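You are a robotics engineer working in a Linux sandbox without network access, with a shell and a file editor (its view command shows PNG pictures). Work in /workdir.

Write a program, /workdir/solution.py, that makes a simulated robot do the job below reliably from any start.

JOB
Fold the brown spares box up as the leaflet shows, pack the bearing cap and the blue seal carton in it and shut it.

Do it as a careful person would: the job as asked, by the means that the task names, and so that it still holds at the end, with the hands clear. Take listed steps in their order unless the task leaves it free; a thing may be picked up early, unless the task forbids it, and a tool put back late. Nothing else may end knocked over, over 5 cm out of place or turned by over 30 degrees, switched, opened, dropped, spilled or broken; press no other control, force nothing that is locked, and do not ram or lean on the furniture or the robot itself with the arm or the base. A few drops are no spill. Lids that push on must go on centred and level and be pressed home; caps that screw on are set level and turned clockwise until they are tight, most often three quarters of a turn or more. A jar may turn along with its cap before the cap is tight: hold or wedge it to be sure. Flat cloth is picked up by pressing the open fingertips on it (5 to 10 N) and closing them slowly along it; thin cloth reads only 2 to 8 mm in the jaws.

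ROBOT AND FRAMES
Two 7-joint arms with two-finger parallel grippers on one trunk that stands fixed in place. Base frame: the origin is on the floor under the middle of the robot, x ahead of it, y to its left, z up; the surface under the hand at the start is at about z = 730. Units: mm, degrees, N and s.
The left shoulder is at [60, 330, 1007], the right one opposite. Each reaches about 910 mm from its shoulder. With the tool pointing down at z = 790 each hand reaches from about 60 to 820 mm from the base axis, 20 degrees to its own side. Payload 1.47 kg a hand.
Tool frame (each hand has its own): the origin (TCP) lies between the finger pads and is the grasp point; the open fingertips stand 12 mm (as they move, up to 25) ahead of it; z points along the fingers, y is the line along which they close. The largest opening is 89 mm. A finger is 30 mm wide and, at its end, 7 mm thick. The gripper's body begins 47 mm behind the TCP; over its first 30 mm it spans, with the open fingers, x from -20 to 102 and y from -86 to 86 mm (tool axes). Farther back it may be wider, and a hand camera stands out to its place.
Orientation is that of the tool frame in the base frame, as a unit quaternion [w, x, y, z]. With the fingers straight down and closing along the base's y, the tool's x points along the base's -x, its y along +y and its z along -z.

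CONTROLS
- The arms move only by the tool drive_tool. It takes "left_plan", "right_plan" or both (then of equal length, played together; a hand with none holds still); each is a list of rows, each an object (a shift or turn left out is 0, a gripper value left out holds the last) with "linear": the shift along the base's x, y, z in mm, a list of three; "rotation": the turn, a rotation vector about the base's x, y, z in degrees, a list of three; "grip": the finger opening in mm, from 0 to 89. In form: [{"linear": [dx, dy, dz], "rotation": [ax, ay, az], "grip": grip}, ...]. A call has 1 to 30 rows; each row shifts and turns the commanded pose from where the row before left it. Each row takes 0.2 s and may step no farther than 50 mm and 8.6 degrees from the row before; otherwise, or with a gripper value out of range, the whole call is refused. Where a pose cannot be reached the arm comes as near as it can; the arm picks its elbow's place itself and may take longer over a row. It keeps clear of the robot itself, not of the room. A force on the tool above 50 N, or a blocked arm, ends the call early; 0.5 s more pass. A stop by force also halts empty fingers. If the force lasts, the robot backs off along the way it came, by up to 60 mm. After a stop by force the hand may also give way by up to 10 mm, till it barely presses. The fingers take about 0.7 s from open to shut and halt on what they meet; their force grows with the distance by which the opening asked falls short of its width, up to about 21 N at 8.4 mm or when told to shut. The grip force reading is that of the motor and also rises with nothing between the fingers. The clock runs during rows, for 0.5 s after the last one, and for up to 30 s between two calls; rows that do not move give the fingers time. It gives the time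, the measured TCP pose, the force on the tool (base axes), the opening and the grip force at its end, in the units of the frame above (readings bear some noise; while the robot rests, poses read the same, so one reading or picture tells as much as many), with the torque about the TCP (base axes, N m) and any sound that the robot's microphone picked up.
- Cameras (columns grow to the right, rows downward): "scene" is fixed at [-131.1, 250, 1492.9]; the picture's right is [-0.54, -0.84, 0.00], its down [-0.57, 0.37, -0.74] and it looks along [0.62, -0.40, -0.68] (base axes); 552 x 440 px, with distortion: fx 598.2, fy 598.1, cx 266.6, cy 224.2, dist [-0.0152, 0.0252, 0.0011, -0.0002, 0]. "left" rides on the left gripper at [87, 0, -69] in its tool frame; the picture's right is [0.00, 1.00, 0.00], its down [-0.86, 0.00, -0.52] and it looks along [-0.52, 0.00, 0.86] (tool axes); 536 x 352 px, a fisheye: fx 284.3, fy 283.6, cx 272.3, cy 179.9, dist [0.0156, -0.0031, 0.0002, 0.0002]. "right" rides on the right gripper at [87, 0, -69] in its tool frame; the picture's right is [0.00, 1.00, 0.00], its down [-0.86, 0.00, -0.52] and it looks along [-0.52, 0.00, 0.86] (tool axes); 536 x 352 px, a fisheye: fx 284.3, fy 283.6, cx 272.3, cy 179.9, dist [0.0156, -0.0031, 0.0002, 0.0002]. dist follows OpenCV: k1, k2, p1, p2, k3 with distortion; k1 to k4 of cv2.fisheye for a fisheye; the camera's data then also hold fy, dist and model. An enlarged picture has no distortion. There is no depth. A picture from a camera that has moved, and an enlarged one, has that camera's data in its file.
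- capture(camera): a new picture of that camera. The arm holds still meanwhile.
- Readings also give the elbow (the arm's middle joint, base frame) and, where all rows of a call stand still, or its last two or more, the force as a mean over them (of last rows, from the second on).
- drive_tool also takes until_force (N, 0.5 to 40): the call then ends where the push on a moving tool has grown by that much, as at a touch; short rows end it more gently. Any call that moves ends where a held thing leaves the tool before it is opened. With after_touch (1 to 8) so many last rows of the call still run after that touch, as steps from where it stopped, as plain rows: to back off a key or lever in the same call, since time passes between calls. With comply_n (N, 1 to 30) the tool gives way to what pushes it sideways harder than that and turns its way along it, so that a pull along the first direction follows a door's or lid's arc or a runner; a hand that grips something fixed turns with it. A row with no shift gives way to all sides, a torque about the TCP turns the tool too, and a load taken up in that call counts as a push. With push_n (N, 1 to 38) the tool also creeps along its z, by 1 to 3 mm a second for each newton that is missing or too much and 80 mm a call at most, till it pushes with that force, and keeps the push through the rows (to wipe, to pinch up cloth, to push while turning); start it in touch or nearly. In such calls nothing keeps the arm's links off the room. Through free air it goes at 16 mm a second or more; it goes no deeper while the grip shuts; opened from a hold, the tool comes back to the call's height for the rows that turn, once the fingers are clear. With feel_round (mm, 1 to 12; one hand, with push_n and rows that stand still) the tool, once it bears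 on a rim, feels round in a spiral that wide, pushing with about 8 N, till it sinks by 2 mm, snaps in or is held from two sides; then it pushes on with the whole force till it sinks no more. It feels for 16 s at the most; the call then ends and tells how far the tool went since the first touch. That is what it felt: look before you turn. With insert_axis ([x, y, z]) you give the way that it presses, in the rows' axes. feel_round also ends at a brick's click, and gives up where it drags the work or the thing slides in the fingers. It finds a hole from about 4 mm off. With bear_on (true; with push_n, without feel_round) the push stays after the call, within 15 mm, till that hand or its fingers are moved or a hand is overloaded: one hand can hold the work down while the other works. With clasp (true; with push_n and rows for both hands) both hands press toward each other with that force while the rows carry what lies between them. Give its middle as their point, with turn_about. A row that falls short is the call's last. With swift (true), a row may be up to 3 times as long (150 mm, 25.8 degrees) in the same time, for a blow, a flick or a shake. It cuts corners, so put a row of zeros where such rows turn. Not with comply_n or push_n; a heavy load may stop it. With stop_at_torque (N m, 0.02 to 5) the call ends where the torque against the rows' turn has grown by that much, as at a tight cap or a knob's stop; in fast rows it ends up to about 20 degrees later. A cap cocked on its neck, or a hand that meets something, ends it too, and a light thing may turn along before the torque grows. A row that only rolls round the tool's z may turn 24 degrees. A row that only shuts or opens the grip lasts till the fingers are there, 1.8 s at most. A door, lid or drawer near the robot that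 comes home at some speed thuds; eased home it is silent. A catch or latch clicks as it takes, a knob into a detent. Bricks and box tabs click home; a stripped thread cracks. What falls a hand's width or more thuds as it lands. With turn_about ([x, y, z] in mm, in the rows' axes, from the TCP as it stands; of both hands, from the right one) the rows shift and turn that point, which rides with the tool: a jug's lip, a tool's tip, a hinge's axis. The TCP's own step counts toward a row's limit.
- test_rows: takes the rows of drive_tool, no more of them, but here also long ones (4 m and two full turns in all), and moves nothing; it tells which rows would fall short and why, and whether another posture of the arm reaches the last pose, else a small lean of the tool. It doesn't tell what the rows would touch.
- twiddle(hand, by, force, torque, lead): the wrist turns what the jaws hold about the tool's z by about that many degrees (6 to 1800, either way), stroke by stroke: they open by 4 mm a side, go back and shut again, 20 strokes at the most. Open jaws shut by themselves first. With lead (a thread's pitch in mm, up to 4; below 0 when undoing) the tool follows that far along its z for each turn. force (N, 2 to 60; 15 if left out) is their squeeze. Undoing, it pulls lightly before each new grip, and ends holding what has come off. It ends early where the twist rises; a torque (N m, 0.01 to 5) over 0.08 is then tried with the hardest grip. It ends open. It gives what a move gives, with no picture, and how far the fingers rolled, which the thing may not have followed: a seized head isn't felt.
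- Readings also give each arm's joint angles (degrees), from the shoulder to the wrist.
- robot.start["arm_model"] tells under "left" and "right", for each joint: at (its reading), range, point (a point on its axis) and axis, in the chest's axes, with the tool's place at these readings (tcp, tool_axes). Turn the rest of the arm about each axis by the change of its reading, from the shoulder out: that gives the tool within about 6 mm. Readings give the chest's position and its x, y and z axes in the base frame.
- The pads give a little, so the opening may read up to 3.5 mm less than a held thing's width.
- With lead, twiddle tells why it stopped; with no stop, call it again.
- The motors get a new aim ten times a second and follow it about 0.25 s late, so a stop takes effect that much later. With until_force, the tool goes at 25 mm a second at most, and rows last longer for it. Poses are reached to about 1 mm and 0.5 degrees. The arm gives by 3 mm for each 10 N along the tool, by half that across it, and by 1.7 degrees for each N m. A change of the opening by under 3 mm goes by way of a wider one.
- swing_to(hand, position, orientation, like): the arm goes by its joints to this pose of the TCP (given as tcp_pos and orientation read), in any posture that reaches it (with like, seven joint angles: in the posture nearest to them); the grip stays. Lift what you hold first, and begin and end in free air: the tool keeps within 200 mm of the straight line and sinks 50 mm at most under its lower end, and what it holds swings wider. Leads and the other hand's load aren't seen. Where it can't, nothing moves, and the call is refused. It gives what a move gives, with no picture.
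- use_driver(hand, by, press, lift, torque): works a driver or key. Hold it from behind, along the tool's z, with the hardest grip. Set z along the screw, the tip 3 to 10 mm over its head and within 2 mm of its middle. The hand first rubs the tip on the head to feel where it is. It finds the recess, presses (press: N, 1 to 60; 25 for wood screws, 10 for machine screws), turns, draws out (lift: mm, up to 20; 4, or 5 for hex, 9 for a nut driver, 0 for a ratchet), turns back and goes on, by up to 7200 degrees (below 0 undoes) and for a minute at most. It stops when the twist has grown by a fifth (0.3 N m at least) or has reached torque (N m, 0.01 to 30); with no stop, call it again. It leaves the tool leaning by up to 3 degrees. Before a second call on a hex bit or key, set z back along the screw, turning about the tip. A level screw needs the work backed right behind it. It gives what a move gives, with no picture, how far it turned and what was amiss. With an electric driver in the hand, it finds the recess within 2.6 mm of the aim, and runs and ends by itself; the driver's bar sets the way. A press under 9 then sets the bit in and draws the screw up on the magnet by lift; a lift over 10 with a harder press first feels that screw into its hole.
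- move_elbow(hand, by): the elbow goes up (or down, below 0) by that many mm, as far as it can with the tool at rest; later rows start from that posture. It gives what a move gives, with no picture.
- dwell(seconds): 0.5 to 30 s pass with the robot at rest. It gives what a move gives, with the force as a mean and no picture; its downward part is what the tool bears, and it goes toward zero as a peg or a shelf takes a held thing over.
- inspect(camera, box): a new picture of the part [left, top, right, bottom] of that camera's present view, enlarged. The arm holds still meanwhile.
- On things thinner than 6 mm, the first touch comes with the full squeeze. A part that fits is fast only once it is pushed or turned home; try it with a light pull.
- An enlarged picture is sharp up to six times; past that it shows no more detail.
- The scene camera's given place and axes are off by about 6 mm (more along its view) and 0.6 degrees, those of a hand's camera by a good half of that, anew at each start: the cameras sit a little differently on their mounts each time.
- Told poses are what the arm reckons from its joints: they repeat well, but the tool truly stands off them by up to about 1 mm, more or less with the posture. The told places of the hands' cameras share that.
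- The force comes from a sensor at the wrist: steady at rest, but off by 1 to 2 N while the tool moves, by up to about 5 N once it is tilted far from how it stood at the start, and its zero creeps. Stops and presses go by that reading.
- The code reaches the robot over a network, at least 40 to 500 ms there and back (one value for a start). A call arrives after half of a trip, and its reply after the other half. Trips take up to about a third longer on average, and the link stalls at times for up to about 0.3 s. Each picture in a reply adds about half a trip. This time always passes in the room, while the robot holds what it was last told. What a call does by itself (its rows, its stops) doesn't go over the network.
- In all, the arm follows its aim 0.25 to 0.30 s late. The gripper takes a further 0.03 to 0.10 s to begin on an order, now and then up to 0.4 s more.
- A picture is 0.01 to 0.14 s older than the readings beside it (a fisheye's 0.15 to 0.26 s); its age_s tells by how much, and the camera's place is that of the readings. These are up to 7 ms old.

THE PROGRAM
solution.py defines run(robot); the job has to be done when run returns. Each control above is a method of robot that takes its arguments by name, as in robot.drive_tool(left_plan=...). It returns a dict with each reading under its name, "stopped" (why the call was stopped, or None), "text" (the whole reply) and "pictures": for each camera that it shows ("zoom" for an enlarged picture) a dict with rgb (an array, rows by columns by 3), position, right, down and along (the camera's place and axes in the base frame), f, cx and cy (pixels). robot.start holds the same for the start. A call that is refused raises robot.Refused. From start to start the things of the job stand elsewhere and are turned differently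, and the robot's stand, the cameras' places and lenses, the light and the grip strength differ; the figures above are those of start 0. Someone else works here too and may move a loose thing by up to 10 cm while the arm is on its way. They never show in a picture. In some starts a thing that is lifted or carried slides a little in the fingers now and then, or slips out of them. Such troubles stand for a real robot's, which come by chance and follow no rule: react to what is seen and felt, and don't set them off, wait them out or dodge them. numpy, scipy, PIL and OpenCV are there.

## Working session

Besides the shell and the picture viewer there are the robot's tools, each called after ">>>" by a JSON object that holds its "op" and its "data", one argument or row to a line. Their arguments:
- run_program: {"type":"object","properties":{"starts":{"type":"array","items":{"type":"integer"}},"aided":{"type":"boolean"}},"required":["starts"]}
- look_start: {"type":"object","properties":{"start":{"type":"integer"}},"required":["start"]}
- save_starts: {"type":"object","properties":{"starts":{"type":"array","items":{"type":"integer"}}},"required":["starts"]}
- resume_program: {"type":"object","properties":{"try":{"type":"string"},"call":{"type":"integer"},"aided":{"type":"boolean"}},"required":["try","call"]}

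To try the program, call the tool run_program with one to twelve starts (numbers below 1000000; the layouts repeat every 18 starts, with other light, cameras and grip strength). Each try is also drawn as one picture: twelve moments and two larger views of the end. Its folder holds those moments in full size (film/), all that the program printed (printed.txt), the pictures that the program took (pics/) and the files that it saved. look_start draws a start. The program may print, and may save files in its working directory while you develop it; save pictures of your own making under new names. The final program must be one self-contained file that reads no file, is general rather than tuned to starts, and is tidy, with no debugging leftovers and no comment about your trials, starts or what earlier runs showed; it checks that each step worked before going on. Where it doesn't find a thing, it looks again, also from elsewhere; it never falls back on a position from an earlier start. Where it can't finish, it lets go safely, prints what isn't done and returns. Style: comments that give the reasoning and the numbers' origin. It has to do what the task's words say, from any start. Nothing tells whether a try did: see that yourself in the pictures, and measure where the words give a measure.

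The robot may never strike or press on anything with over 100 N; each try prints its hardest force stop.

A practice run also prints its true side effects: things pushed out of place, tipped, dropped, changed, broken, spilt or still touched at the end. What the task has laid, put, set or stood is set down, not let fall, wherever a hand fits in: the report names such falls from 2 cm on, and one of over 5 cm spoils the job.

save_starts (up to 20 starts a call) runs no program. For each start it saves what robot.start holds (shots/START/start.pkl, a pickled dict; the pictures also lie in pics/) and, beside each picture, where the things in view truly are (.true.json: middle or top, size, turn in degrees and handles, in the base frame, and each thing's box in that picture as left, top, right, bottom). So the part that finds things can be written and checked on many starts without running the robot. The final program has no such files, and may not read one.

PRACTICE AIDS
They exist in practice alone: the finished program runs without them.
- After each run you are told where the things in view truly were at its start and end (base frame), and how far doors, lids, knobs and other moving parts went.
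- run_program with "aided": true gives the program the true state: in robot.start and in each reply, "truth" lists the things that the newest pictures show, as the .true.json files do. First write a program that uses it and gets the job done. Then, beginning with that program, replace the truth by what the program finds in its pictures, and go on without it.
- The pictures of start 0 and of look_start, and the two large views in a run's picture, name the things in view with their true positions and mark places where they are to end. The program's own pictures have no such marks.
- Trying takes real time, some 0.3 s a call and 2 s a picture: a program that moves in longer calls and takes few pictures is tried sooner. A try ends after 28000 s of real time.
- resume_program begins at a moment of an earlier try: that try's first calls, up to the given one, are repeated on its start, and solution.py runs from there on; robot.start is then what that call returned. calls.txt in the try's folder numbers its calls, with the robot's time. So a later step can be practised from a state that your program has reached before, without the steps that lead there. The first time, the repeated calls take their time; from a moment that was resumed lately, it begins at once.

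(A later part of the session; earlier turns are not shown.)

```bash
cd /workdir && cat src_ok060/c_plan.py src_ok060/d_arm.py
```

```text
# ---------------------------------------------------------------------------------------------
# Where the box should stand for a step
# ---------------------------------------------------------------------------------------------
SCOOP_OPENING = 75.0            # at this opening a pad's lower corner is the finger's lowest point
SCOOP_LEAN = 20.0               # the pad leans back by this much so that the edge rides on it
NEAR_LEAN = 13.0                # at the near side, where more would fold the arm against itself
EAR_CAMERA = 65.0               # the camera's azimuth at the ears: off the holder and off the wrist's stop
HOLD_LEAN = 24.0                # a holding hand leans out of the working hand's way


class Panel:
    """A flat panel to be scooped up.  Its own frame lies on its crease, -x toward its free edge."""

    def __init__(self, hand, crease, outward, length, along, camera, room, lean=SCOOP_LEAN):
        self.hand, self.crease, self.yaw, self.length, self.lean = hand, crease, outward - 180, length, lean
        self.along = along      # where along the edge it is taken
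        self.camera = camera    # the hand's camera is on the +y (1) or -y (-1) side of that frame
        self.room = room        # what the hand needs beyond the edge

    def frame(self, box):
        return box.child(*self.crease, self.yaw)

    def rotation(self, roll, lean, yaw=0):
        """Jaws across the edge: rolled along it, leaning back from it and turned about the vertical."""
        return about_z(yaw * self.camera) @ turn([0, -lean, 0]) @ tool(90 * self.camera, roll, -90 * self.camera)

    def corner(self, x, opening=SCOOP_OPENING):
        """A lower corner of the outer finger's pad, in the tool frame."""
        return np.array([x, -self.camera * opening / 2, tip_z(opening) - 0.5])


# The working hand's camera always points away from the holding hand.
PANELS = {'front': Panel('left', (0, INNER_Y), 90, FRONT_EDGE - INNER_Y, 0, 1, 30),
          'flap': Panel('right', (0, FLAP_Y), -90, FLAP_Y - FLAP_EDGE, 0, -1, 30)}
for _s in (1, -1):
    PANELS['side', _s] = Panel('right', (_s * SIDE_X, 0), 90 - 90 * _s, SIDE_EDGE - SIDE_X, 45 * _s, _s, 45,
                               SCOOP_LEAN if _s > 0 else NEAR_LEAN)
    PANELS['wing', _s] = Panel('right', (_s * WING_X, -228), 90 - 90 * _s, WING_EDGE - WING_X, 12 * _s, _s, 45)

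# Hand, place, lean's azimuth and force of the fingertips that hold the card down.  At a friction
# of 0.5, 28 N holds against a scoop's 8 N; raising the lid pulls with 3 N at most.
HOLDS = {'base front': ('left', (0, 55), 110, 28), 'base back': ('right', (0, -35), -90, 28),
         'lid': ('left', (0, -163), 95, 28), 'base middle': ('left', (0, 30), 95, 18)}
TIPS = np.array([0, 0, 25.])
HEEL = np.array([PAD_HALF, 0, 24.5])            # the corner of the shut tips that a leaning hand presses with

# Hand, place and camera's azimuth for pinching a standing wall to slide the box: either side, or
# the front wall, above any item beside it, once the raised lid is in the right hand's way.
HANDLES = {1: ('right', (103, -20, 20), -90), -1: ('right', (-103, -20, 20), -90), 0: ('left', (0, 83.4, 34), 0)}

# Where each item is set down: clear of where the wings and the flap go in, with room for a finger
# between the two.  They lie askew, in line with the left arm, which leaves its wrist unturned.
PLACES = {'bearing cap': (-40, -12), 'seal carton': (36, 10)}
PLACE_AZIMUTH = -45.0


def holding_tool(name):
    hand, _, toward, _ = HOLDS[name]
    return tool(90 if hand == 'left' else -90, HOLD_LEAN, toward)


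def outline(folded):
    """Points round the card that still lies flat, and round the tray."""
    rings = [[(-105, 90), (105, 90), (105, -138), (99, -303), (-99, -303), (-105, -138), (-105, 90)]]
    if 'front' not in folded:
        rings.append([(-104, 90), (-100, 198), (100, 198), (104, 90)])
    if 'flap' not in folded:
        rings.append([(-93, -303), (-81, -345), (81, -345), (93, -303)])
    for s in (1, -1):
        wide = 112 if ('side', s) in folded else SIDE_EDGE
        rings.append([(s * wide, EAR_Y), (s * wide, -EAR_Y)])
        for end in (1, -1):
            if ('ears', end) not in folded:         # on a standing side an ear splays out
                rings.append([(s * wide, end * EAR_Y), (s * max(wide, 128), end * 138), (s * 104, end * EAR_END)])
        if ('wing', s) not in folded:
            rings.append([(s * 99, -144), (s * 141, -185), (s * 141, -277), (s * 99, -294)])
    return np.concatenate([np.linspace(a, b, 1 + int(np.hypot(a[0] - b[0], a[1] - b[1]) / 20), endpoint=False)
                           for ring in rings for a, b in zip(ring, ring[1:])])


class Needs:
    """What a step asks of the box's place, all in the box frame."""

    def __init__(self):
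        self.poses = []         # (hand, TCP, rotation) that must be in reach
        self.supported = [(x, y) for x in (-95, 95) for y in (-80, 80)]     # points over the bench
        self.free = []          # (x, y, radius) that must be clear

    def reach(self, hand, p, rotation, spot=TIPS, frame=WORLD):
        tcp, rotation, _ = frame.pose(p, rotation, spot)
        self.poses.append((hand, tcp - WORLD.origin, rotation))

    def hold(self, name):
        hand, place, _, _ = HOLDS[name]
        for z in (CARD, 110):
            self.reach(hand, [*place, z], holding_tool(name), HEEL)

    def scoop(self, name):
        panel = PANELS[name]
        frame, edge, y = panel.frame(WORLD), -panel.length, panel.along
        for x, z, roll, lean, yaw in ((edge - 8, 0, 5, 3, 4), (edge - 8, 110, 5, 3, 4),
                                      (edge + 12, 15, -13, SCOOP_LEAN, -4), (-22, 38, 0, SCOOP_LEAN, 0),
                                      (42, 15, 0, 0, 0)):
            self.reach(panel.hand, [x, y, z], panel.rotation(roll, lean, yaw), panel.corner(0), frame)
        self.supported += [frame.point([edge - 8, y + d, 0])[:2] for d in (-PAD_HALF, PAD_HALF)]
        self.free += [(*frame.point([edge, y + d, 0])[:2], panel.room) for d in (-PAD_HALF, PAD_HALF)]


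def split(step):
    """A step's kind and sign: far (1) or near (-1) for sides and wings, front (1) or back for ears."""
    return step if isinstance(step, tuple) else (step, 0)


def hold_for(step):
    if step in (('ears', 1), 'front'):
        return 'base back'
    return {'flap': 'lid', 'wing': 'lid', 'back': 'base middle'}.get(split(step)[0], 'base front')


def needs_of(step):
    needs = Needs()
    kind, s = split(step)
    if kind != 'handle':
        needs.hold(hold_for(step))
    if kind == 'handle':
        hand, (x, y, low), camera = HANDLES[s]
        for z in (low, 110):
            needs.reach(hand, (x, y, z), tool(camera))
    elif kind == 'side':
        needs.scoop(step)
    elif kind == 'ears':
        for x in (1, -1):
            for p in ((148 * x, 90 * s, 14), (148 * x, 90 * s, 100), (90 * x, 135 * s, 14), (70 * x, 50 * s, 14)):
                needs.reach('left' if s > 0 else 'right', p, tool(EAR_CAMERA * s))
            needs.free += [(148 * x, 90 * s, 28), (120 * x, 135 * s, 24)]
    elif kind == 'front':
        needs.scoop(step)
        needs.reach('left', (0, 45, 50), tool(0, -5, 90))
    elif kind in ('flap', 'wing'):
        needs.scoop(step)
        needs.supported += [(x, y) for x in (-80, 80) for y in (-145, -285)]
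    else:                                           # raising the lid, packing and shutting
        needs.reach('right', (0, -300, 14), tool(0))
        needs.reach('right', (0, -345, 8), tool(0, 35, -90))
        needs.reach('right', (0, 25, 52), tool(0, 10, -90))
        needs.reach('right', (0, -90, 190), tool(0, 10, -90))
        needs.supported.append((0, -345))
        needs.free.append((0, -350, 30))
        # Room for a finger between the tray and an item beside it.
        needs.free += [(x, 96, 24) for x in range(-111, 112, 37)]
        needs.free += [(x, y, 24) for x in (-111, 111) for y in range(-80, 81, 32)]
        for place in PLACES.values():
            needs.reach('left', (*place, 90), tool(PLACE_AZIMUTH, -6, PLACE_AZIMUTH))
        needs.reach('left', (0, 74, 110), tool(90, 20, 90))
    return needs


def wrist_distance(hand, tcp, fingers):
    """From the shoulder to the wrist's centre, which lies beside the tool's axis, toward the shoulder."""
    d = tcp - WRIST_BACK * fingers - SHOULDER[hand]
    along = (d * fingers).sum(-1)
    across = np.sqrt(np.maximum((d * d).sum(-1) - along ** 2, 0))
    return np.hypot(across - WRIST_OFFSET, along)


def wrist_roll(hand, tcp, rotation):
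    """The camera's azimuth counted from straight away from the shoulder: the last joint's angle."""
    d = tcp - WRIST_BACK * rotation[..., 2] - SHOULDER[hand]
    return wrap(np.degrees(np.arctan2(rotation[..., 1, 0], rotation[..., 0, 0]) - np.arctan2(d[..., 1], d[..., 0])))


def reach_margin(hand, tcp, rotation):
    """mm to spare: the elbow works between 135 and 649 mm, the last joint up to 175 degrees.  Near
    the body the outward elbow uses up 30 of those."""
    distance = wrist_distance(hand, tcp, rotation[..., 2])
    roll = np.interp(distance, [230, 330], [135, 163]) - np.abs(wrist_roll(hand, tcp, rotation))
    return np.minimum(np.minimum(632 - distance, distance - 160), 2 * roll)


class Planner:
    """Rates poses of the box (rows of x, y, yaw) by the mm they leave to spare."""

    def __init__(self, bench, items):
        self.bench, self.items = bench, items

    @staticmethod
    def _placed(poses, p):
        c, s = cosd(poses[:, 2]), sind(poses[:, 2])
        return np.stack([poses[:, 0] + c * p[0] - s * p[1], poses[:, 1] + s * p[0] + c * p[1],
                         np.full(len(poses), BENCH_Z + (p[2] if len(p) > 2 else 0))], -1)

    def room(self, points, beside_items=0, but=None):
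        """How far these points are from anything but the box."""
        room = self.bench.room(points)
        for name, item in self.items.items():
            if name != but:
                over = np.maximum(np.abs(item.local(points)[:, :2]) - [item.length / 2, item.width / 2], 0)
                room = np.minimum(room, np.hypot(*over.T) + beside_items)
        return room

    def _gaps(self, poses, folded):
        return np.array([self.room(self._placed(poses, p)) for p in outline(folded)])

    def margin(self, poses, needs):
        turns = Rotation.from_euler('z', poses[:, 2:], degrees=True).as_matrix()
        margins = [reach_margin(hand, self._placed(poses, p), turns @ r) for hand, p, r in needs.poses]
        margins += [self.bench.support(self._placed(poses, p)) - 3 for p in needs.supported]
        # The items are lower than the finger's linkage, so only the finger itself needs room there.
        margins += [self.room(self._placed(poses, (x, y)), max(0, r - 24)) - r for x, y, r in needs.free]
        return np.min(margins, 0)

    def suits(self, box, step):
        return self.margin(np.array([list(box)]), needs_of(step))[0]

    def better_place(self, box, folded, steps, handle):
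        """A pose that suits the first of the steps and as many after it as can be, and to which the
        box can slide straight without touching anything, held by this handle."""
        here = np.array(list(box))
        poses = np.stack(np.meshgrid(here[0] + np.arange(-160, 161, 8), here[1] + np.arange(-160, 321, 10),
                                     np.arange(-30, 31, 3), indexing='ij'), -1).reshape(-1, 3)
        spare = np.minimum(self.margin(poses, needs_of(('handle', handle))), self.margin(poses, needs_of(steps[0])))
        poses, spare = poses[spare > -25], spare[spare > -25]
        # No point of the outline may come nearer to anything than 8 mm, or than it already is.
        least = np.minimum(self._gaps(here[None], folded) - 2, 8)
        for t in np.linspace(1, 1 / 16, 16):        # steps shorter than an item is wide
            clear = (self._gaps(here + t * (poses - here), folded) >= least).all(0)
            poses, spare = poses[clear], spare[clear]
        if not len(poses):
            return None
        # The box creeps and turns a little under a fold, so room to the standing things counts too.
        spare = np.min([spare] + [self.bench.room(self._placed(poses, p)) - 8 for p in outline(folded)], 0)
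        for step in steps[1:]:
            also = np.minimum(spare, self.margin(poses, needs_of(step)))
            good = also >= 6                        # the card creeps a few mm with each fold
            if not good.any():
                break
            poses, spare = poses[good], also[good]
        way = np.hypot(*(poses - here)[:, :2].T) + 2 * np.abs(poses[:, 2] - here[2])
        return Frame(*poses[np.argmax(np.minimum(spare, 24) - 0.03 * way)])     # beyond 24 mm, the shortest way


# ---------------------------------------------------------------------------------------------
# Moving
# ---------------------------------------------------------------------------------------------
class Hand:
    """One arm.  Rows are steps from the commanded pose, so that pose is kept here as `aim`."""

    def __init__(self, robot, name, readings):
        self.robot, self.name = robot, name
        self.readings = readings                    # the newest reply; both hands share it
        self.sign = 1 if name == 'left' else -1
        self.model = readings['arm_model'][name]
        self.mount = np.zeros(6)
        self.aim = self.pose()
        self.carrying = self.bearing = False
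        self.clicks = 0

    def call(self, control, **arguments):
        reply = getattr(self.robot, control)(**arguments)
        self.readings.update(reply)
        self.clicks += str(reply.get('heard')).count('click')
        return reply

    def pose(self):
        w, x, y, z = self.readings[self.name + '_orientation']
        return np.array(self.readings[self.name + '_tcp_pos'], float), Rotation.from_quat([x, y, z, w]).as_matrix()

    def force(self):
        return np.array(self.readings[self.name + '_force'], float)

    def opening(self):
        return self.readings[self.name + '_gripper_width']

    def at(self, frame, spot=TIPS):
        """Where a spot of the tool is, in that frame."""
        tcp, rotation = self.pose()
        return frame.local(tcp + rotation @ spot)

    def move(self, waypoints, step=40, spin=8, **options):
        """Drive through waypoints (TCP, rotation, grip).  True if `until_force` ended the way."""
        goals, rows, (p, r) = [], [], self.aim
        for tcp, rotation, grip in waypoints:
            shift, twist = tcp - p, turn_vector(rotation @ r.T)
            n = max(1, int(np.ceil(max(np.linalg.norm(shift) / step, np.linalg.norm(twist) / spin))))
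            row = {'linear': (shift / n).tolist(), 'rotation': (twist / n).tolist()}
            rows += [row if grip is None else {**row, 'grip': float(grip)}] * n
            goals += [(p + shift * k / n, turn(twist * k / n) @ r, grip) for k in range(1, n + 1)]
            p, r = tcp, rotation
        for first in range(0, len(rows), 30):
            why = self.call('drive_tool', **{self.name + '_plan': rows[first:first + 30]}, **options)['stopped']
            if why:
                self.aim = self.pose()
                if 'as was asked' in why:
                    return True
                if 'left the tool' not in why:
                    raise Trouble(f'the {self.name} arm was {why}')
                if self.carrying:
                    raise Trouble('an item slipped out of the fingers')
                # Card that slides off between the pads also counts as a loss: go on from that row.
                row = re.search(r'row (\d+)', why)
                return self.move(goals[first + (int(row[1]) - 1 if row else 0):], step, spin, **options)
        self.aim = p, r
        return False

    def shift(self, vector, grip=None, **options):
        return self.move([(self.aim[0] + vector, self.aim[1], grip)], **options)

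    def touch(self, vector, force):
        """Feel along the vector; rows of 2 mm keep the overshoot under 1 mm."""
        return self.shift(vector, step=2, until_force=force)

    def grip(self, opening):
        self.shift(np.zeros(3), opening)
        return self.opening()

    def wait(self, seconds):
        """Gives the mean force over that time."""
        self.call('dwell', seconds=seconds)
        return self.force()

    def links(self, joints):
        """Elbow, TCP and the tool's rotation at these joint angles, by the arm model."""
        model, p, r, points = self.model, SHOULDER[self.name] * [0, 0, 1], np.eye(3), []
        for axis, point, angle in zip(np.array(model['axis']), np.array(model['point']), joints - model['at']):
            points.append(p + r @ point)
            r = r @ turn(axis * angle)
            p = points[-1] - r @ point
        return points[3], p + r @ model['tcp'], r @ np.array(model['tool_axes']).T

    def posture(self, tcp, rotation):
        """Joint angles for a pose, the elbow swung outward.  Under an upright elbow the wrist flips
        when the hand leans back near the body, and it then stands in the other arm's way."""
        wrist = tcp - WRIST_BACK * rotation[:, 2] - SHOULDER[self.name]
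        azimuth = np.degrees(np.arctan2(wrist[1], wrist[0]))
        outward = self.sign * np.array([-sind(azimuth), cosd(azimuth), 0])
        up = self.sign * np.cross(wrist / np.linalg.norm(wrist), outward)

        def errors(joints):
            elbow, p, r = self.links(joints)
            elbow = elbow - SHOULDER[self.name]
            swivel = np.degrees(np.arctan2(elbow @ outward, elbow @ up))
            return np.r_[p - tcp, 4 * turn_vector(r @ rotation.T), 0.2 * (swivel - ELBOW_OUT)]

        low, high = (np.array(self.model['range']) + [10, -10]).T
        low[1] = 5                  # below 0 lies the same posture with the first joint half a turn on, near its stop
        guess = [-self.sign * azimuth - 60, 35, 60, 110, -35, 60, self.sign * wrist_roll(self.name, tcp, rotation)]
        return least_squares(errors, np.clip(guess, low + 1, high - 1), bounds=(low, high)).x

    def in_posture(self):
        return np.abs(self.posture(*self.pose()) - self.readings[self.name + '_joint angles']).max() < 35

    def within_reach(self, tcp, rotation):
        """That pose, or the nearest that the arm reaches with ease."""
        roll = wrist_roll(self.name, tcp, rotation)
        rotation = about_z(np.clip(roll, -145, 145) - roll) @ rotation
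        away = (tcp - SHOULDER[self.name]) * [1, 1, 0]
        places = [tcp + d * away / np.linalg.norm(away) for d in sorted(range(-300, 301, 10), key=abs)]
        return next((p for p in places if reach_margin(self.name, p, rotation) > 5), tcp), rotation

    def swing(self, waypoint):
        """Go to a pose in free air by the joints, into that posture."""
        tcp, rotation = self.within_reach(*waypoint[:2])
        x, y, z, w = Rotation.from_matrix(rotation).as_quat().tolist()
        try:
            why = self.call('swing_to', hand=self.name, position=tcp.tolist(), orientation=[w, x, y, z],
                            like=self.posture(tcp, rotation).tolist())['stopped']
        except self.robot.Refused:
            return self.hover(waypoint)
        self.aim = self.pose()
        if why:
            raise Trouble(f'the {self.name} arm was {why}')
        if waypoint[2] is not None and abs(self.opening() - waypoint[2]) > 3:
            self.grip(waypoint[2])

    def hover(self, waypoint):
        """Go to a pose in free air on a straight line."""
        (tcp, rotation), grip = self.within_reach(*waypoint[:2]), waypoint[2]
        # Turning in two halves keeps the last joint away from its stop, which lies behind the wrist.
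        here, facing = self.aim
        swing = wrist_roll(self.name, tcp, rotation) - wrist_roll(self.name, here, facing)
        half = [((here + tcp) / 2, about_z(swing / 2) @ facing, grip)] if abs(swing) > 120 else []
        self.move(half + [(tcp, rotation, grip)])

    def bear_down(self, force):
        """Touch down and go on pressing.  The arm flexes sideways under the load and would shove
        the card, so that push is driven out at the tips' stiffness of 1.5 N/mm."""
        free, slide = self.force(), np.zeros(3)
        if not self.touch([0, 0, -14], 3):
            raise Trouble('there is nothing under the holding hand')
        self.bearing = True
        for push in [force / 2] + [force] * 4:      # asked for all at once, the push overshoots
            rows = [{'linear': slide.tolist()}] + [{'linear': [0, 0, 0]}] * 5
            self.call('drive_tool', **{self.name + '_plan': rows}, push_n=push, insert_axis=[0, 0, -1], bear_on=True)
            load = self.force() - free
            if abs(load[2] - force) < 3 and np.hypot(*load[:2]) < 2:
                break
            slide = load * [1, 1, 0] / 1.5
        if load[2] < force / 2:
            raise Trouble('the holding hand does not press')

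    def rise(self, height):
        """Straight up until the tips are this high.  After a push the commanded pose lies up to
        30 mm below the measured one, so it is taken anew once the hand is free."""
        if self.bearing:
            pressing, self.aim, self.bearing = self.at(WORLD)[2], self.pose(), False
            for lift in (22, 14, 14):
                self.shift([0, 0, lift], step=7)
                self.aim = self.pose()
                if self.at(WORLD)[2] > pressing + 4:
                    break
        missing = height - self.at(WORLD)[2]
        if missing > 2:
            self.shift([0, 0, missing])

    def look(self):
        self.wait(0.5)                              # a fisheye picture is up to 0.26 s old
        return View(self.call('capture', camera=self.name)['pictures'][self.name], self.mount)
```

```bash
cd /workdir && sed -n 1,330p src_ok060/e_job.py
```

```text
# ---------------------------------------------------------------------------------------------
# The job
# ---------------------------------------------------------------------------------------------
def looking_down(frame, x, y, height, grip, lean=CAMERA_TILT):
    """Waypoint that puts a hand's camera above this place; at the full lean it looks straight down."""
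    return frame.pose([x, y, height], tool(0, lean, 180), CAMERA_AT, grip)


# How far each panel is bent over (degrees) and for how long (s).  A crease comes to rest at about
# 0.6 of its bend less 10 degrees, and creeps a little further while it is held.  Sides and wings
# must rest upright; the flap at 80 degrees lies flat against the front wall.
BENDS = {'side': (155, 7), 'flap': (145, 0.5), 'wing': (164, 2)}


class Job:
    def __init__(self, robot):
        readings = dict(robot.start)
        self.left, self.right = Hand(robot, 'left', readings), Hand(robot, 'right', readings)
        self.hands = {'left': self.left, 'right': self.right}
        self.box = self.planner = self.held = None
        self.items, self.folded, self.packed = {}, [], []
        self.wall_curled = False

    def other(self, name):
        return self.left if name == 'right' else self.right

    # ----- finding things ---------------------------------------------------------------------
    def survey(self):
        """Find the blank, calibrate both cameras on its creases and map the bench."""
        for hand in sorted(self.hands.values(), key=lambda hand: abs(hand.aim[0][1])):
            hand.swing(looking_down(WORLD, 560, 220 * hand.sign, 470, 89))
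        lines = box_lines([])
        for _ in range(3):
            high = {name: [] for name in self.hands}
            # What the open fingers hide in the first picture shows in the second.
            for x, grip in ((560, 89), (440, 0)):
                for name, hand in self.hands.items():
                    hand.hover(looking_down(WORLD, x, 220 * hand.sign, 470, grip))
                    high[name].append(hand.look())
            # The search covers all of the bench that both arms reach.
            matches = [search_box(seen, lines, Frame(520, -150, 0), 330, np.arange(-70, 71, 1.5))
                       for seen in high.values()]
            self.box = max(matches, key=lambda match: match[0])[1]
            views = {name: [] for name in self.hands}
            # Seen from two sides, an offset of the camera parts from an offset of the blank.
            for hand, other in ((self.left, self.right), (self.right, self.left)):
                self.stand_by(other)
                y = 30 if hand is self.left else -120
                for place, azimuth in (((-50, y), 0), ((0, y + 70 * hand.sign), 90 * hand.sign)):
                    hand.hover(self.box.pose([*place, 170], tool(azimuth), TIPS, 0))
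                    views[hand.name].append(hand.look())
            fits = [fit_box(view, self.box, lines) for seen in views.values() for view in seen]
            if all(agree.min() >= 4 for _, agree in fits):
                break
            self.stand_by(self.right)
        else:
            raise Trouble('the blank was not found')
        self.box, mounts = calibrate({name: views[name] + high[name] for name in views}, self.box, lines)
        for name, hand in self.hands.items():
            hand.mount = mounts[name]
            for view in high[name]:
                view.mount = mounts[name]
        high = high['left'] + high['right']
        for name in ITEMS:
            found = find_item(high, name)
            if found:
                self.items[name] = found
        self.planner = Planner(Bench(high, self.items.values()), self.items)

    def stand_by(self, hand, box=None):
        """Up and off to the hand's own end of the box."""
        hand.rise(130)
        y = 230 if hand is self.left else -340
        low, high = ((box or self.box).pose([0, y, z], tool(70 * hand.sign), TIPS, 0) for z in (230, 320))
        hand.hover(low)
        if not hand.in_posture():
            hand.hover(high)                        # a swing may stray far and sink by 50: above the leaflet's 265
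            hand.swing(high)

    def locate(self, hand):
        """Correct the box's pose by a look from beside the holding hand."""
        y = 110 if hand is self.left else -340 if self.held == 'lid' else -150
        lines = box_lines(self.folded)
        hand.rise(110)
        if not hand.in_posture():
            self.stand_by(hand)
        for z in (150, 260, 200):
            hand.hover(self.box.pose([0, y, z], tool(80 * hand.sign), TIPS, 0))
            view = hand.look()
            box, agree = fit_box(view, self.box, lines)
            if agree.min() < 3 or agree.sum() < 12:         # someone may have moved it
                _, box = search_box([view], lines, self.box, 140, self.box.yaw + np.arange(-40, 41, 2))
                box, agree = fit_box(view, box, lines)
            if agree.min() >= 3 and agree.sum() >= 12:
                self.box = box
                return view
        raise Trouble('the box was lost from sight')

    def look_down_for(self, name, place):
        # Near the shoulder the hand stays more upright and the camera looks back from farther out.
        x, y, _ = place.origin - SHOULDER['left']
        lean = np.interp(np.hypot(x, y), [300, 550], [5, CAMERA_TILT])
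        outward = Frame(place.x, place.y, np.degrees(np.arctan2(y, x)))
        self.left.swing(looking_down(outward, 330 * np.tan(np.radians(24 - lean)), 0, 330, 89, lean))
        return find_item([self.left.look()], name)

    def find(self, name):
        """Look for an item with the left hand: where it last was, then round the box."""
        places = [self.box.child(x, y) for x, y in ((60, 150), (0, 300), (200, 50), (0, -50), (-100, 170))]
        if name in self.items:
            places.insert(0, self.items[name])
        self.left.rise(130)
        for place in places:
            found = self.look_down_for(name, place)
            if found and np.linalg.norm(found.origin - place.origin) > 45:      # a finger may hide part of it
                found = self.look_down_for(name, found)
            if found:
                self.items[name] = found
                return found
        raise Trouble(f'the {name} was not found')

    # ----- getting ready for a step -----------------------------------------------------------
    def let_go(self):
        for hand in self.hands.values():
            if hand.bearing:
                hand.rise(110)
        self.held = None

    def hold(self, name):
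        if self.held != name:
            self.let_go()
            hand, place, _, force = HOLDS[name]
            self.stand_by(self.other(hand))
            hand = self.hands[hand]
            hand.rise(110)
            if not hand.in_posture():
                self.stand_by(hand)
            above, near = (self.box.pose([*place, z], holding_tool(name), HEEL, 0) for z in (110, 10))
            hand.hover(above)
            hand.move([above, near], step=25)
            hand.bear_down(force)
            self.held = name

    def slide_box(self, steps):
        """Pinch a standing wall and slide the box to where the next steps have reach and room."""
        handles = [0] if 'back' in self.folded else [s for s in (1, -1) if ('side', s) in self.folded]
        handle = max(handles, key=lambda s: self.planner.suits(self.box, ('handle', s)))
        goal = self.planner.better_place(self.box, self.folded, steps, handle)
        if goal is None or self.planner.suits(goal, steps[0]) < self.planner.suits(self.box, steps[0]) + 5:
            return
        name, (x, y, low), camera = HANDLES[handle]
        hand, other = self.hands[name], self.other(name)
        self.let_go()
        self.stand_by(other, max(self.box, goal, key=lambda frame: frame.y * other.sign))
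        self.locate(hand)
        start, end = np.array(list(self.box)), np.array(list(goal))

        def pinch(t, z, grip):
            return Frame(*(start + t * (end - start))).pose([x, y, z], tool(camera), TIPS, grip)

        hand.move([pinch(0, 110, 44), pinch(0, low, 44)], step=30)
        if not 1 < hand.grip(0) < 12:
            raise Trouble('the wall is not between the fingers')
        hand.move([pinch(t, low, 0) for t in np.linspace(0.1, 1, 10)], step=15)
        self.box = goal
        hand.grip(44)
        hand.rise(110)

    def make_ready(self, steps):
        """Bring the box within reach, hold it down and see where it then lies."""
        name = hold_for(steps[0])
        holder, place, _, _ = HOLDS[name]
        worker = self.other(holder)
        for _ in range(3):
            if self.folded and self.planner.suits(self.box, steps[0]) < 0:
                self.slide_box(steps)
            self.hold(name)
            self.locate(worker)
            if np.hypot(*(self.hands[holder].at(self.box, HEEL)[:2] - place)) < 16:
                return worker
            self.let_go()
        raise Trouble('the box does not stay where it is seen')

    # ----- folding ----------------------------------------------------------------------------
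    def scoop(self, panel, radius, attempt, chain=False):
        """Get a flat panel's edge onto the outer finger's pad and raise it by 40 degrees.

        The finger is too thick to go under the card.  So one corner of the pad is pressed against
        the edge and lifts it by friction, while the hand rolls till the other corner is back on
        the bench; a small twist then brings that corner under the edge.  Returns the hand's pose
        as a function of the panel's angle."""
        hand, frame, edge = self.hands[panel.hand], panel.frame(self.box), -panel.length
        first, second = panel.corner(-PAD_HALF), panel.corner(PAD_HALF)
        square, rolled = panel.rotation(5, 3.2, 4.5), panel.rotation(-13, 6.2, 4.5)
        level = second - [0, 0, (rolled @ (second - first))[2] / rolled[2, 2]]      # as high as `first`
        y0 = panel.along - PAD_HALF * panel.camera
        y1 = y0 + (rolled @ (level - first))[1]

        def at(x, z):
            return frame.pose([x, y0, z], square, first, SCOOP_OPENING)

        def load():
            return (hand.force() - free) @ frame.axes

        def swept(angle, opening=SCOOP_OPENING):
            # The squeeze fades as the panel comes to lie on the pad; past upright the tip takes over.
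            bite = (np.interp(angle, [10, 25, 50], [squeeze, squeeze + 4, 18]) if chain
                    else np.interp(angle, [20, 35, 60], [squeeze, squeeze * 0.7, 2]))
            over, early = np.interp(angle, [85, 110], [0, 1]), np.interp(angle, [25, 60], [1, 0])
            r = radius - bite - 5 * over
            p = [met + radius - r * cosd(angle) - 1.5 * over * sind(angle), y1,
                 bench + r * sind(angle) + sag * np.interp(angle, [20, 50], [1, 0]) + 1.5 * over * (1 - cosd(angle))]
            lean = np.interp(angle, [8, 20, 60, 90], [10, panel.lean, panel.lean, 0])
            spot = level + over * (second - level) + panel.corner(PAD_HALF, opening) - second
            return frame.pose(p, panel.rotation(-13 * early, lean, -4.5 * early), spot, opening)

        hand.swing(at(edge + 9, 110))
        # A failed try may leave the panel half raised, so every other try just reaches under its edge.
        x = edge - 10 if attempt % 2 else edge + 9
        if hand.move([at(x, 110), at(x, 9)], step=30, **({'until_force': 6} if attempt else {})):
            raise Trouble('the panel is in the way of the fingers')
        free = hand.force()
        if attempt % 2:
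            met, squeeze, bench, sag = edge, 6, 0, 0
            hand.move([at(x, 4)] + [swept(a) for a in (np.degrees(7 / radius), 15, 20, 30, 40)], step=5, spin=4)
            return swept, load
        if not hand.touch([0, 0, -10], 2):
            raise Trouble('the panel is not under the finger')
        top = hand.at(frame, first)[2]
        for _ in range(5):
            hand.move([at(edge - 6, top + 4), at(edge - 6, top + 1)])
            # Where the edge overhangs the bench there is nothing to touch.
            bench = hand.at(frame, first)[2] if hand.touch([0, 0, -4.5], 2) else top - 2.5
            if bench > top - 1.3:                   # still on the card
                edge -= 4
                continue
            # Half a millimetre higher the corner rides over the edge, so it slides pressed on the bench.
            hand.move([at(edge - 6, bench - 1), at(edge + 7, bench - 1)], step=3)
            aim = edge + 7 + (8 + load()[0]) / 1.2          # for 8 N, at the finger's 1.2 N/mm
            hand.move([at(aim, bench - 1)])
            met = hand.at(frame, first + [0, panel.corner(0, hand.opening())[1] - first[1], 0])[0] - 1
            squeeze = aim - met
            # The arm bends under that load and moves the corner up or down: aim off by as much.
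            sag = bench - 1 + load()[2] / 3 - hand.at(frame, first)[2]
            roll = [(7.5, y0, rolled, first), (7.5, y0, panel.rotation(-13, 6.2, 0), first),
                    (7.5, y1, panel.rotation(-13, 6.2, -4.5), level), (12, y1, panel.rotation(-13, 10.2, -4.5), level)]
            way = [frame.pose([met + squeeze + z * z / 2 / radius, y, bench + z + sag], rotation, spot)
                   for z, y, rotation, spot in roll]
            way += [swept(a) for a in [np.degrees(19 / radius)] + [15, 20] * chain + [30, 40]]
            hand.move(way, step=2.5, spin=4)
            if np.hypot(load()[0], load()[2]) > 2:  # the crease pushes back with 3 to 7 N
                return swept, load
            hand.move([at(edge - 6, 30)])
        raise Trouble('the panel did not come up')

    def fold_panel(self, step, attempt, furthest, seconds):
        """A crease keeps only about 0.6 of its bend, so the panel goes over well past upright."""
        panel = PANELS[step]
        hand, aim = self.hands[panel.hand], furthest + 4
        swept, load = self.scoop(panel, panel.length, attempt)
        hand.move([swept(a, np.interp(a, [50, 120], [SCOOP_OPENING, 25])) for a in np.linspace(48, aim, 17)])
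        for _ in range(4):                          # the arm gives under the load: make that up
            hand.wait(1)
            x, _, z = hand.at(panel.frame(self.box), panel.corner(0, hand.opening()))
            short = furthest - np.degrees(np.arctan2(z - PIVOT_Z - CARD / 2, -x))
            if short < 2:
                break
            if short > 25:
                raise Trouble('the arm could not follow the panel')
            aim += short
            hand.move([swept(aim, 25)])
        hand.wait(seconds)
        if np.hypot(load()[0], load()[2]) < 1.5:
            raise Trouble('the panel slid off the finger')
        # The jaws open on the way back, or the inner finger would pull the panel out again.
        hand.move([swept(a, np.interp(a, [70, 120], [42, 25])) for a in np.linspace(aim, 62, 10)[1:]])
        hand.rise(110)

    def fold_ears(self, hand, end):
        """Sweep both ears of one end inward with the shut fingers, 36 mm from their creases."""
        rotation = tool(EAR_CAMERA * end)
        axes = rotation[:2, :2]
        for side in (-1, 1):
            def at(angle, gap=0, z=14):
                along = np.array([-side * sind(angle), end * cosd(angle)])
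                out = np.array([side * cosd(angle), end * sind(angle)])
                corner = axes @ (np.clip(2.5 * out @ axes, -1, 1) * [16, 13])      # half the shut fingers' section
                p = [103 * side, EAR_Y * end] + 36 * along + (CARD / 2 + gap) * out + corner
                return self.box.pose([*p, z], rotation, TIPS, 0)

            for _ in range(3):
                hand.move([at(-40, 8, 100), at(-40, 8)], step=30)      # an ear splays out by up to 25 degrees
                hand.move([at(a) for a in np.linspace(-40, 160, 17)])
                hand.wait(2)
                # An ear that stays across the end is felt from above; its top is level with the rim.
                above = self.box.pose([side * (SIDE_X - 36), EAR_Y * end, RIM_Z + 12], rotation, TIPS, 0)
                hand.move([at(a) for a in np.linspace(160, 85, 6)] + [at(85, 0, RIM_Z + 12), above])
                stays = hand.touch([0, 0, -24], 2)
                hand.rise(100)
                if stays:
                    break
            else:
                raise Trouble('the ear does not stay folded')

    def right_sides(self):
        """Folding the ears leans the sides out again; stand them up so the front wall clears the ears."""
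        rotation = tool(EAR_CAMERA)
        half = np.abs(rotation[0, :2]) @ [PAD_HALF, 12]
        for side in (1, -1):
            def at(gap, z):
                return self.box.pose([side * (SIDE_X + half + gap), 60, z], rotation, TIPS, 0)

            self.left.move([at(28, 100), at(28, 38)], step=30)
            self.left.move([at(-1.5, 38), at(14, 38)], step=8)
            self.left.move([at(21, 100)])

    def pad(self, finger, y, z, lean, opening):
        """The tip of the outer (1) or the inner (-1) finger at this place, the jaws across the front wall."""
        return self.box.pose([0, y, z], tool(0, lean, 90), [0, -finger * opening / 2, tip_z(opening)], opening)

    def curl_front_wall(self, attempt):
        """The outer pad raises the wall, bends both outer creases and lets them spring back.  The
        inner wall then stands about upright, 130 mm from the middle."""
        self.scoop(PANELS['front'], FRONT_EDGE - WALL_Y, attempt, chain=True)
        up = [self.pad(1, *arc(WALL_Y, PIVOT_Z, 91, a), lean, opening) for a, lean, opening in zip(
            np.linspace(50, 93, 7), np.maximum(np.linspace(20, -4, 7), 0), np.linspace(75, 34, 7))]
        over = [self.pad(1, *arc(92, RIM_Z, 40, a), 0, 30) for a in (114, 126, 138, 150, 162)]
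        self.left.move(up, step=15)
        self.left.move(over, step=15)
        self.left.move((up + over)[-2:1:-1] + [self.pad(1, 152, 120, 20, 60)], step=25)
```

```bash
cd /workdir && sed -n 330,640p src_ok060/e_job.py
```

```text
        self.left.move((up + over)[-2:1:-1] + [self.pad(1, 152, 120, 20, 60)], step=25)

    def lay_inner_wall(self):
        """Shut fingers lay the inner wall over the ears.  Then they rub toward its free edge, which
        draws the wall upright and brings them to a known place on it.  True if they bear on it."""
        hand, way = self.left, []
        for wall, bend, lean in ((50, 35, 18), (60, 44, 14), (68, 54, 10), (75, 66, 6), (80, 78, 3)):
            # The inner wall's outer face, 36 mm from the fold, at these angles of wall and fold.
            y, z = arc(*arc(*arc(WALL_Y, PIVOT_Z, ROLL_Y - WALL_Y, wall), 36, wall + bend), CARD / 2, wall + bend - 90)
            way.append(self.pad(-1, y + 6, z, lean, 0))
        hand.move([self.pad(1, 158, 120, 20, 0), self.pad(-1, 158, 74, 20, 0)], step=25)
        free = hand.force()
        hand.move(way, step=15)
        # Pressed down next to the fold, the wall's top bends before the inner wall's crease gives.
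        hand.move([self.pad(-1, 70, 52, 0, 0)], step=4)
        load = (hand.wait(1) - free)[2]             # the creases push back with 6 N
        hand.move([self.pad(-1, 44, 46, 0, 0)], step=8)
        hand.move([self.pad(-1, 43, 62, 0, 0)], step=8)
        return load > 2.5

    def roll_front_wall(self, attempt):
        """Raise the front wall, roll its inner half over the ears and squeeze its tabs home."""
        hand, pad = self.left, self.pad
        if hand.clicks >= 2:                        # both tabs went home before a try was broken off
            return
        self.right_sides()
        if not self.wall_curled:
            self.curl_front_wall(attempt)
        self.wall_curled = self.lay_inner_wall()
        if not self.wall_curled:
            raise Trouble('the inner wall is not under the fingers')
        # The inner finger stays on it while the outer one opens over the rim and backs the wall.
        hand.move([pad(-1, 43, 62, 0, opening) for opening in range(6, 67, 6)]
                  + [pad(-1, 43, 61, 24, opening) for opening in (66, 59, 52)], step=15)
        way = []
        for angle, lean in ((180, 22), (192, 18), (202, 16), (213, 12), (225, 8)):
            y, z = arc(80, 53, 38, angle)
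            way.append(pad(-1, y, z, lean, (90.5 - y) / cosd(lean)))
        hand.move(way[:3], step=15)
        hand.move(way[3:] + [pad(-1, 58, 23, 4, 32), pad(1, 89, 20, 0, 30)], step=15)
        # The tabs scrape over the floor, so they are pushed low down, and by the arm too if they stick.
        hand.move([pad(1, 89, 7, 0, opening) for opening in (34, 26, 20, 14, 8)])
        for lift in (0, 1, 2, 3):
            hand.move([pad(1, 85 + 2.5 * lift, 7 + 1.5 * lift, 0, 0)])
            if hand.grip(0) < 10.5:                 # the rolled wall is three cards thick
                break
        hand.move([pad(1, 95, 9, 0, 26), pad(1, 95, 70, 0, 26)])
        # A press on the wall's top clicks the tabs into their slots, which lie 57 mm to either side.
        for x, force in ((0, 15), (57, 20), (-57, 20), (0, 28)):
            hand.move([self.box.pose([x, 77, 70], tool(0), TIPS, 0), self.box.pose([x, 77, 62], tool(0), TIPS, 0)])
            stands = hand.touch([0, 0, -14], force) and abs(hand.at(self.box)[2] - RIM_Z) < 3
            hand.wait(1)
            hand.rise(70)
            if hand.clicks >= 2 or not stands:
                break
        hand.rise(110)
        if not (stands or hand.clicks >= 2):
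            raise Trouble('the front wall is not locked')

    def lid_pusher(self, angle, radius):
        """Shut fingers behind the lid, on a circle about the back wall's lower crease."""
        lean = np.interp(angle, [10, 50, 90], [35, 30, 10])
        return self.box.pose([0, *arc(-WALL_Y, PIVOT_Z, radius, 180 - angle)], tool(0, lean, -90), TIPS, 0)

    def lid_closer(self, angle, radius):
        """Shut fingers on the lid, while it stands open by this angle on the upright back wall."""
        y, z = arc(-WALL_Y, 52.4, radius, angle)
        return self.box.pose([0, y - 2.5 * sind(angle), z + 2.5 * cosd(angle)], tool(0, 10, -90), TIPS, 0)

    def raise_lid(self):
        """Lift the lid by its flap so that it stays off the bench, then bend both creases from behind."""
        hand = self.right

        def by_flap(angle, grip, up=14):
            y, z = arc(-WALL_Y, PIVOT_Z, -FLAP_Y - WALL_Y, 180 - angle)
            return self.box.pose([0, y + up * sind(angle), z + up * cosd(angle)], tool(0, 0.75 * angle, 90), TIPS, grip)

        hand.hover(by_flap(0, 80, 100))
        hand.move([by_flap(0, 80, 100), by_flap(0, 80)], step=30)
        # The jaws stand the leaning flap up slowly; a sudden pinch jerks the box under the holding hand.
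        hand.move([by_flap(0, opening) for opening in (64, 48, 34, 24, 18, 14, 10, 6, 6)])
        if not 1 < hand.grip(0) < 8:
            raise Trouble('the flap is not between the fingers')
        hand.move([by_flap(a, 0) for a in [*np.linspace(4, 52, 10), *np.linspace(45, 22, 4)]])
        if hand.opening() < 1:
            raise Trouble('the flap slipped out of the fingers')
        hand.grip(70)
        hand.shift(self.box.axes @ [0, 10, 70])
        hand.move([self.box.pose([0, y, z], tool(0, lean, -90), TIPS, 0)
                   for y, z, lean in ((-345, 170, 20), (-345, 8, 35), (-293, 8, 35))], step=30)
        hand.move([self.lid_pusher(a, 200) for a in np.linspace(5, 50, 9)]
                  + [self.lid_pusher(a, 190) for a in np.linspace(56, 86, 6)]
                  + [self.lid_closer(a, 135) for a in np.linspace(90, 55, 6)])
        hand.move([self.lid_closer(a, 135) for a in np.linspace(65, 105, 5)]
                  + [self.lid_pusher(a, 190) for a in np.linspace(72, 40, 6)])
        hand.move([self.box.pose([0, -310, 140], tool(0, 20, -90), TIPS, 0)])
        hand.rise(230)

    def fold(self, step, worker, attempt):
        kind, sign = split(step)
        if kind == 'ears':
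            self.fold_ears(worker, sign)
        elif kind == 'front':
            self.roll_front_wall(attempt)
        elif kind == 'back':
            self.raise_lid()
        else:
            self.fold_panel(step, attempt, *BENDS[kind])

    # ----- packing ----------------------------------------------------------------------------
    def finger_room(self, name, azimuth):
        """mm to spare round the open fingers: to the box's walls, at whose height they are 10 mm
        wider, and to everything else."""
        item = self.items[name]
        corners = item.corners(PAD_HALF, item.width / 2 + 19, azimuth)
        walls = np.abs((np.abs(self.box.local(corners)[:, :2]) - [SIDE_X, WALL_Y]).max(1)) - 10
        return walls.min(), self.planner.room(corners, but=name).min()

    def azimuths(self, name):
        """The turns of the tool at which the jaws close across the item's width."""
        return range(0, 360, 90 if self.items[name].length == self.items[name].width else 180)

    def best_grasp(self, name):
        """The tool's rotation at the item, and the item's place in the box: as upright as reach allows."""
        item, options = self.items[name], []
        for azimuth in self.azimuths(name):
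            place = self.box.child(*PLACES[name], PLACE_AZIMUTH - azimuth)
            cramped = max(5 - min(self.finger_room(name, azimuth)), 0)
            for lean in range(-24, 25, 6):          # along the pads, which then still lie flat on the item
                for tilt in (-10, -5, 0, 5, 10):
                    rotation = tool(azimuth, lean, azimuth) @ turn([tilt, 0, 0])
                    poses = [frame.pose([0, 0, z], rotation, TIPS)[:2] for frame in (item, place) for z in (8, 80)]
                    short = max(3 - min(reach_margin('left', *pose) for pose in poses), 0)
                    cost = abs(lean) + 3 * abs(tilt) + abs(wrist_roll('left', *poses[0])) / 30
                    options.append((cost + 5 * (short + cramped), rotation, place))
        return min(options, key=lambda option: option[0])[1:]

    def in_box(self, name):
        """Whether the item lies on the floor of the box, clear of where the wings and the flap go."""
        item = self.items[name]
        return (np.abs(self.box.local(item.corners(item.length / 2, item.width / 2))[:, :2]) < [88, 68]).all()

    def set_down(self):
        """Lower the carried item till it stands, and tell how high the tips then are.  A jerk of
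        the arm can read as a touch, so a touch high up must come twice."""
        hand = self.left
        for _ in range(4):
            before = hand.at(WORLD)[2]
            hand.touch([0, 0, 3 - before], 3)
            height = hand.at(WORLD)[2]
            if height < 13 or before - height < 2:
                break
        return height

    def pack(self, name):
        hand = self.left
        for _ in range(4):                          # until it lies still under the hand
            item = self.find(name)
            outside = (np.abs(self.box.local(item.origin)[:2]) > [SIDE_X, WALL_Y]).any()
            if outside and all(self.finger_room(name, azimuth)[0] < 2 for azimuth in self.azimuths(name)):
                self.slide_box(['back'])
                self.locate(hand)
                item = self.find(name)
            rotation, place = self.best_grasp(name)
            hand.swing(item.pose([0, 0, 140], rotation, TIPS, 89))
            hand.move([item.pose([0, 0, 85], rotation, TIPS)])
            # This slanting view is only good to 6 mm, but it tells if the item has been moved.
            seen = find_item([hand.look()], name, near=item)
            if seen and np.linalg.norm(seen.origin - item.origin) < 12:
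                break
        width = item.width
        low = 6 + np.abs(rotation[2, :2]) @ [PAD_HALF, width / 2 + 14]     # keeps a leaning tip off the bench
        clear = low + RIM_Z + 12
        hand.move([item.pose([0, 0, clear], rotation, TIPS, width + 24)])
        if hand.move([item.pose([0, 0, low], rotation, TIPS)], step=5, until_force=6):
            raise Trouble(f'the fingers met something on their way down to the {name}')
        if abs(hand.grip(0) - width) > 7:
            raise Trouble(f'the {name} is not between the fingers')
        hand.carrying = True
        hand.move([item.pose([0, 0, clear], rotation, TIPS)], step=20)
        hand.hover(place.pose([0, 0, clear], rotation, TIPS))
        hand.move([place.pose([0, 0, clear], rotation, TIPS)])
        # An item that has slid in the fingers hangs up to 18 mm lower; the rim is 54 mm up.
        if self.set_down() > low + 30:
            hand.rise(clear + 15)
            hand.hover(item.pose([0, 0, clear + 15], rotation, TIPS))
            raise Trouble(f'the {name} came down on the rim')
        if abs(hand.opening() - width) > 7:
            raise Trouble(f'the {name} slipped out of the fingers')
        hand.carrying = False
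        hand.grip(width + 16)
        self.items[name] = Item(*place, item.size)

    def pack_next(self, attempt):
        """The cap goes first, unless the carton lies in the way of the fingers."""
        def room(name):
            return min(max(self.finger_room(name, a)[1] for a in self.azimuths(name)), 0) if name in self.items else 0

        self.locate(self.left)
        name = max((name for name in ITEMS if name not in self.packed), key=room)
        # Even what has slipped into the box is set down anew, unless the fingers cannot get at it.
        if attempt < 4 or not (self.find(name) and self.in_box(name)):
            self.pack(name)
        self.find(name)
        if not self.in_box(name):
            raise Trouble(f'the {name} is not in the box')
        self.packed.append(name)
        del self.items[name]

    def pack_all(self):
        self.let_go()
        self.stand_by(self.right)
        for _ in ITEMS:
            self.persist(self.pack_next, 7)

    # ----- shutting ---------------------------------------------------------------------------
    def shut_lid(self):
        """The left fingers hold the box by its front wall while the lid comes over, then tuck the
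        flap in.  The wings' slanted edges lead themselves in."""
        left, right = self.left, self.right
        self.locate(left)

        def tucker(y, z):
            return self.box.pose([0, y, z], tool(90, 20, 90), [-PAD_HALF, 0, 25], 0)

        def lower(*angles):
            # A wing that rubs on a side takes up to 8 N; more means that something stands on the rim.
            if right.move([self.lid_closer(a, np.interp(a, [42, 90], [110, 135])) for a in angles], until_force=14):
                raise Trouble('the lid has jammed')

        left.move([tucker(110, 110), tucker(110, 68), tucker(74, 66)], step=25)
        left.bear_down(12)
        right.hover(self.box.pose([0, -310, 230], tool(0, 20, -90), TIPS, 0))
        right.move([self.box.pose([0, -310, 100], tool(0, 30, -90), TIPS, 0)]
                   + [self.lid_pusher(a, 190) for a in np.linspace(25, 86, 10)]
                   + [self.lid_closer(a, r) for a, r in ((80, 130), (70, 125), (60, 119))])
        lower(54, 48, 42)
        left.rise(68)
        left.move([tucker(110, 68)])
        lower(35, 30, 25, 19)                       # the flap's edge now hangs 6 mm above the rim
        left.move([tucker(70, 68)], step=8)
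        lower(16, 12)
        left.move([tucker(100, 68)], step=8)
        self.stand_by(left)
        lower(9, 6, 3)
        right.move([self.lid_closer(-4, 110)], step=2, until_force=4)
        right.wait(3)
        right.move([self.lid_closer(a, 110) for a in (2, 5, 10, 20)])
        self.stand_by(right)
        left.hover(self.box.pose([0, 110, 150], tool(80), TIPS, 0))
        if not lid_is_shut(left.look(), self.box):
            raise Trouble('the lid is not flush with the rim')
        self.stand_by(left)

    # ----- all of it --------------------------------------------------------------------------
    def get_clear(self):
        """Open whatever pinches, set nothing down from a height, and lift both hands."""
        for hand in self.hands.values():
            if not hand.bearing:
                hand.aim = hand.pose()
                if 1 < hand.opening() < 60:
                    if hand.carrying:
                        self.set_down()
                    hand.carrying = False
                    hand.grip(hand.opening() + 16)
            hand.carrying = False
        for hand in sorted(self.hands.values(), key=lambda hand: hand.bearing):
            hand.rise(130)
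        self.held = None

    def persist(self, action, tries):
        """Do action(attempt); when it fails, get clear and start it anew."""
        for attempt in range(tries - 1):
            try:
                return action(attempt)
            except Trouble as trouble:
                print('Trying again:', trouble)
                self.get_clear()
        return action(tries - 1)

    def do_all(self):
        self.survey()
        first = max((1, -1), key=lambda s: self.planner.suits(self.box, ('side', s)))
        steps = [('side', first), ('side', -first), ('ears', -1), ('ears', 1), 'front',
                 'flap', ('wing', 1), ('wing', -1), 'back']
        while steps := [step for step in steps if step not in self.folded]:
            self.persist(lambda attempt: self.fold(steps[0], self.make_ready(steps), attempt), 6)
            self.folded.append(steps[0])
        self.pack_all()
        self.persist(lambda _: self.shut_lid(), 3)


def run(robot):
    job = Job(robot)
    try:
        job.do_all()
        print('The box is folded, packed and shut.')
    except (Trouble, robot.Refused) as trouble:
        print(f'Not finished: {trouble}.  Folded: {job.folded}; packed: {job.packed}; the lid is not shut.')
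        try:
            job.get_clear()
        except (Trouble, robot.Refused) as trouble:
            print(f'The hands are not clear: {trouble}.')
```

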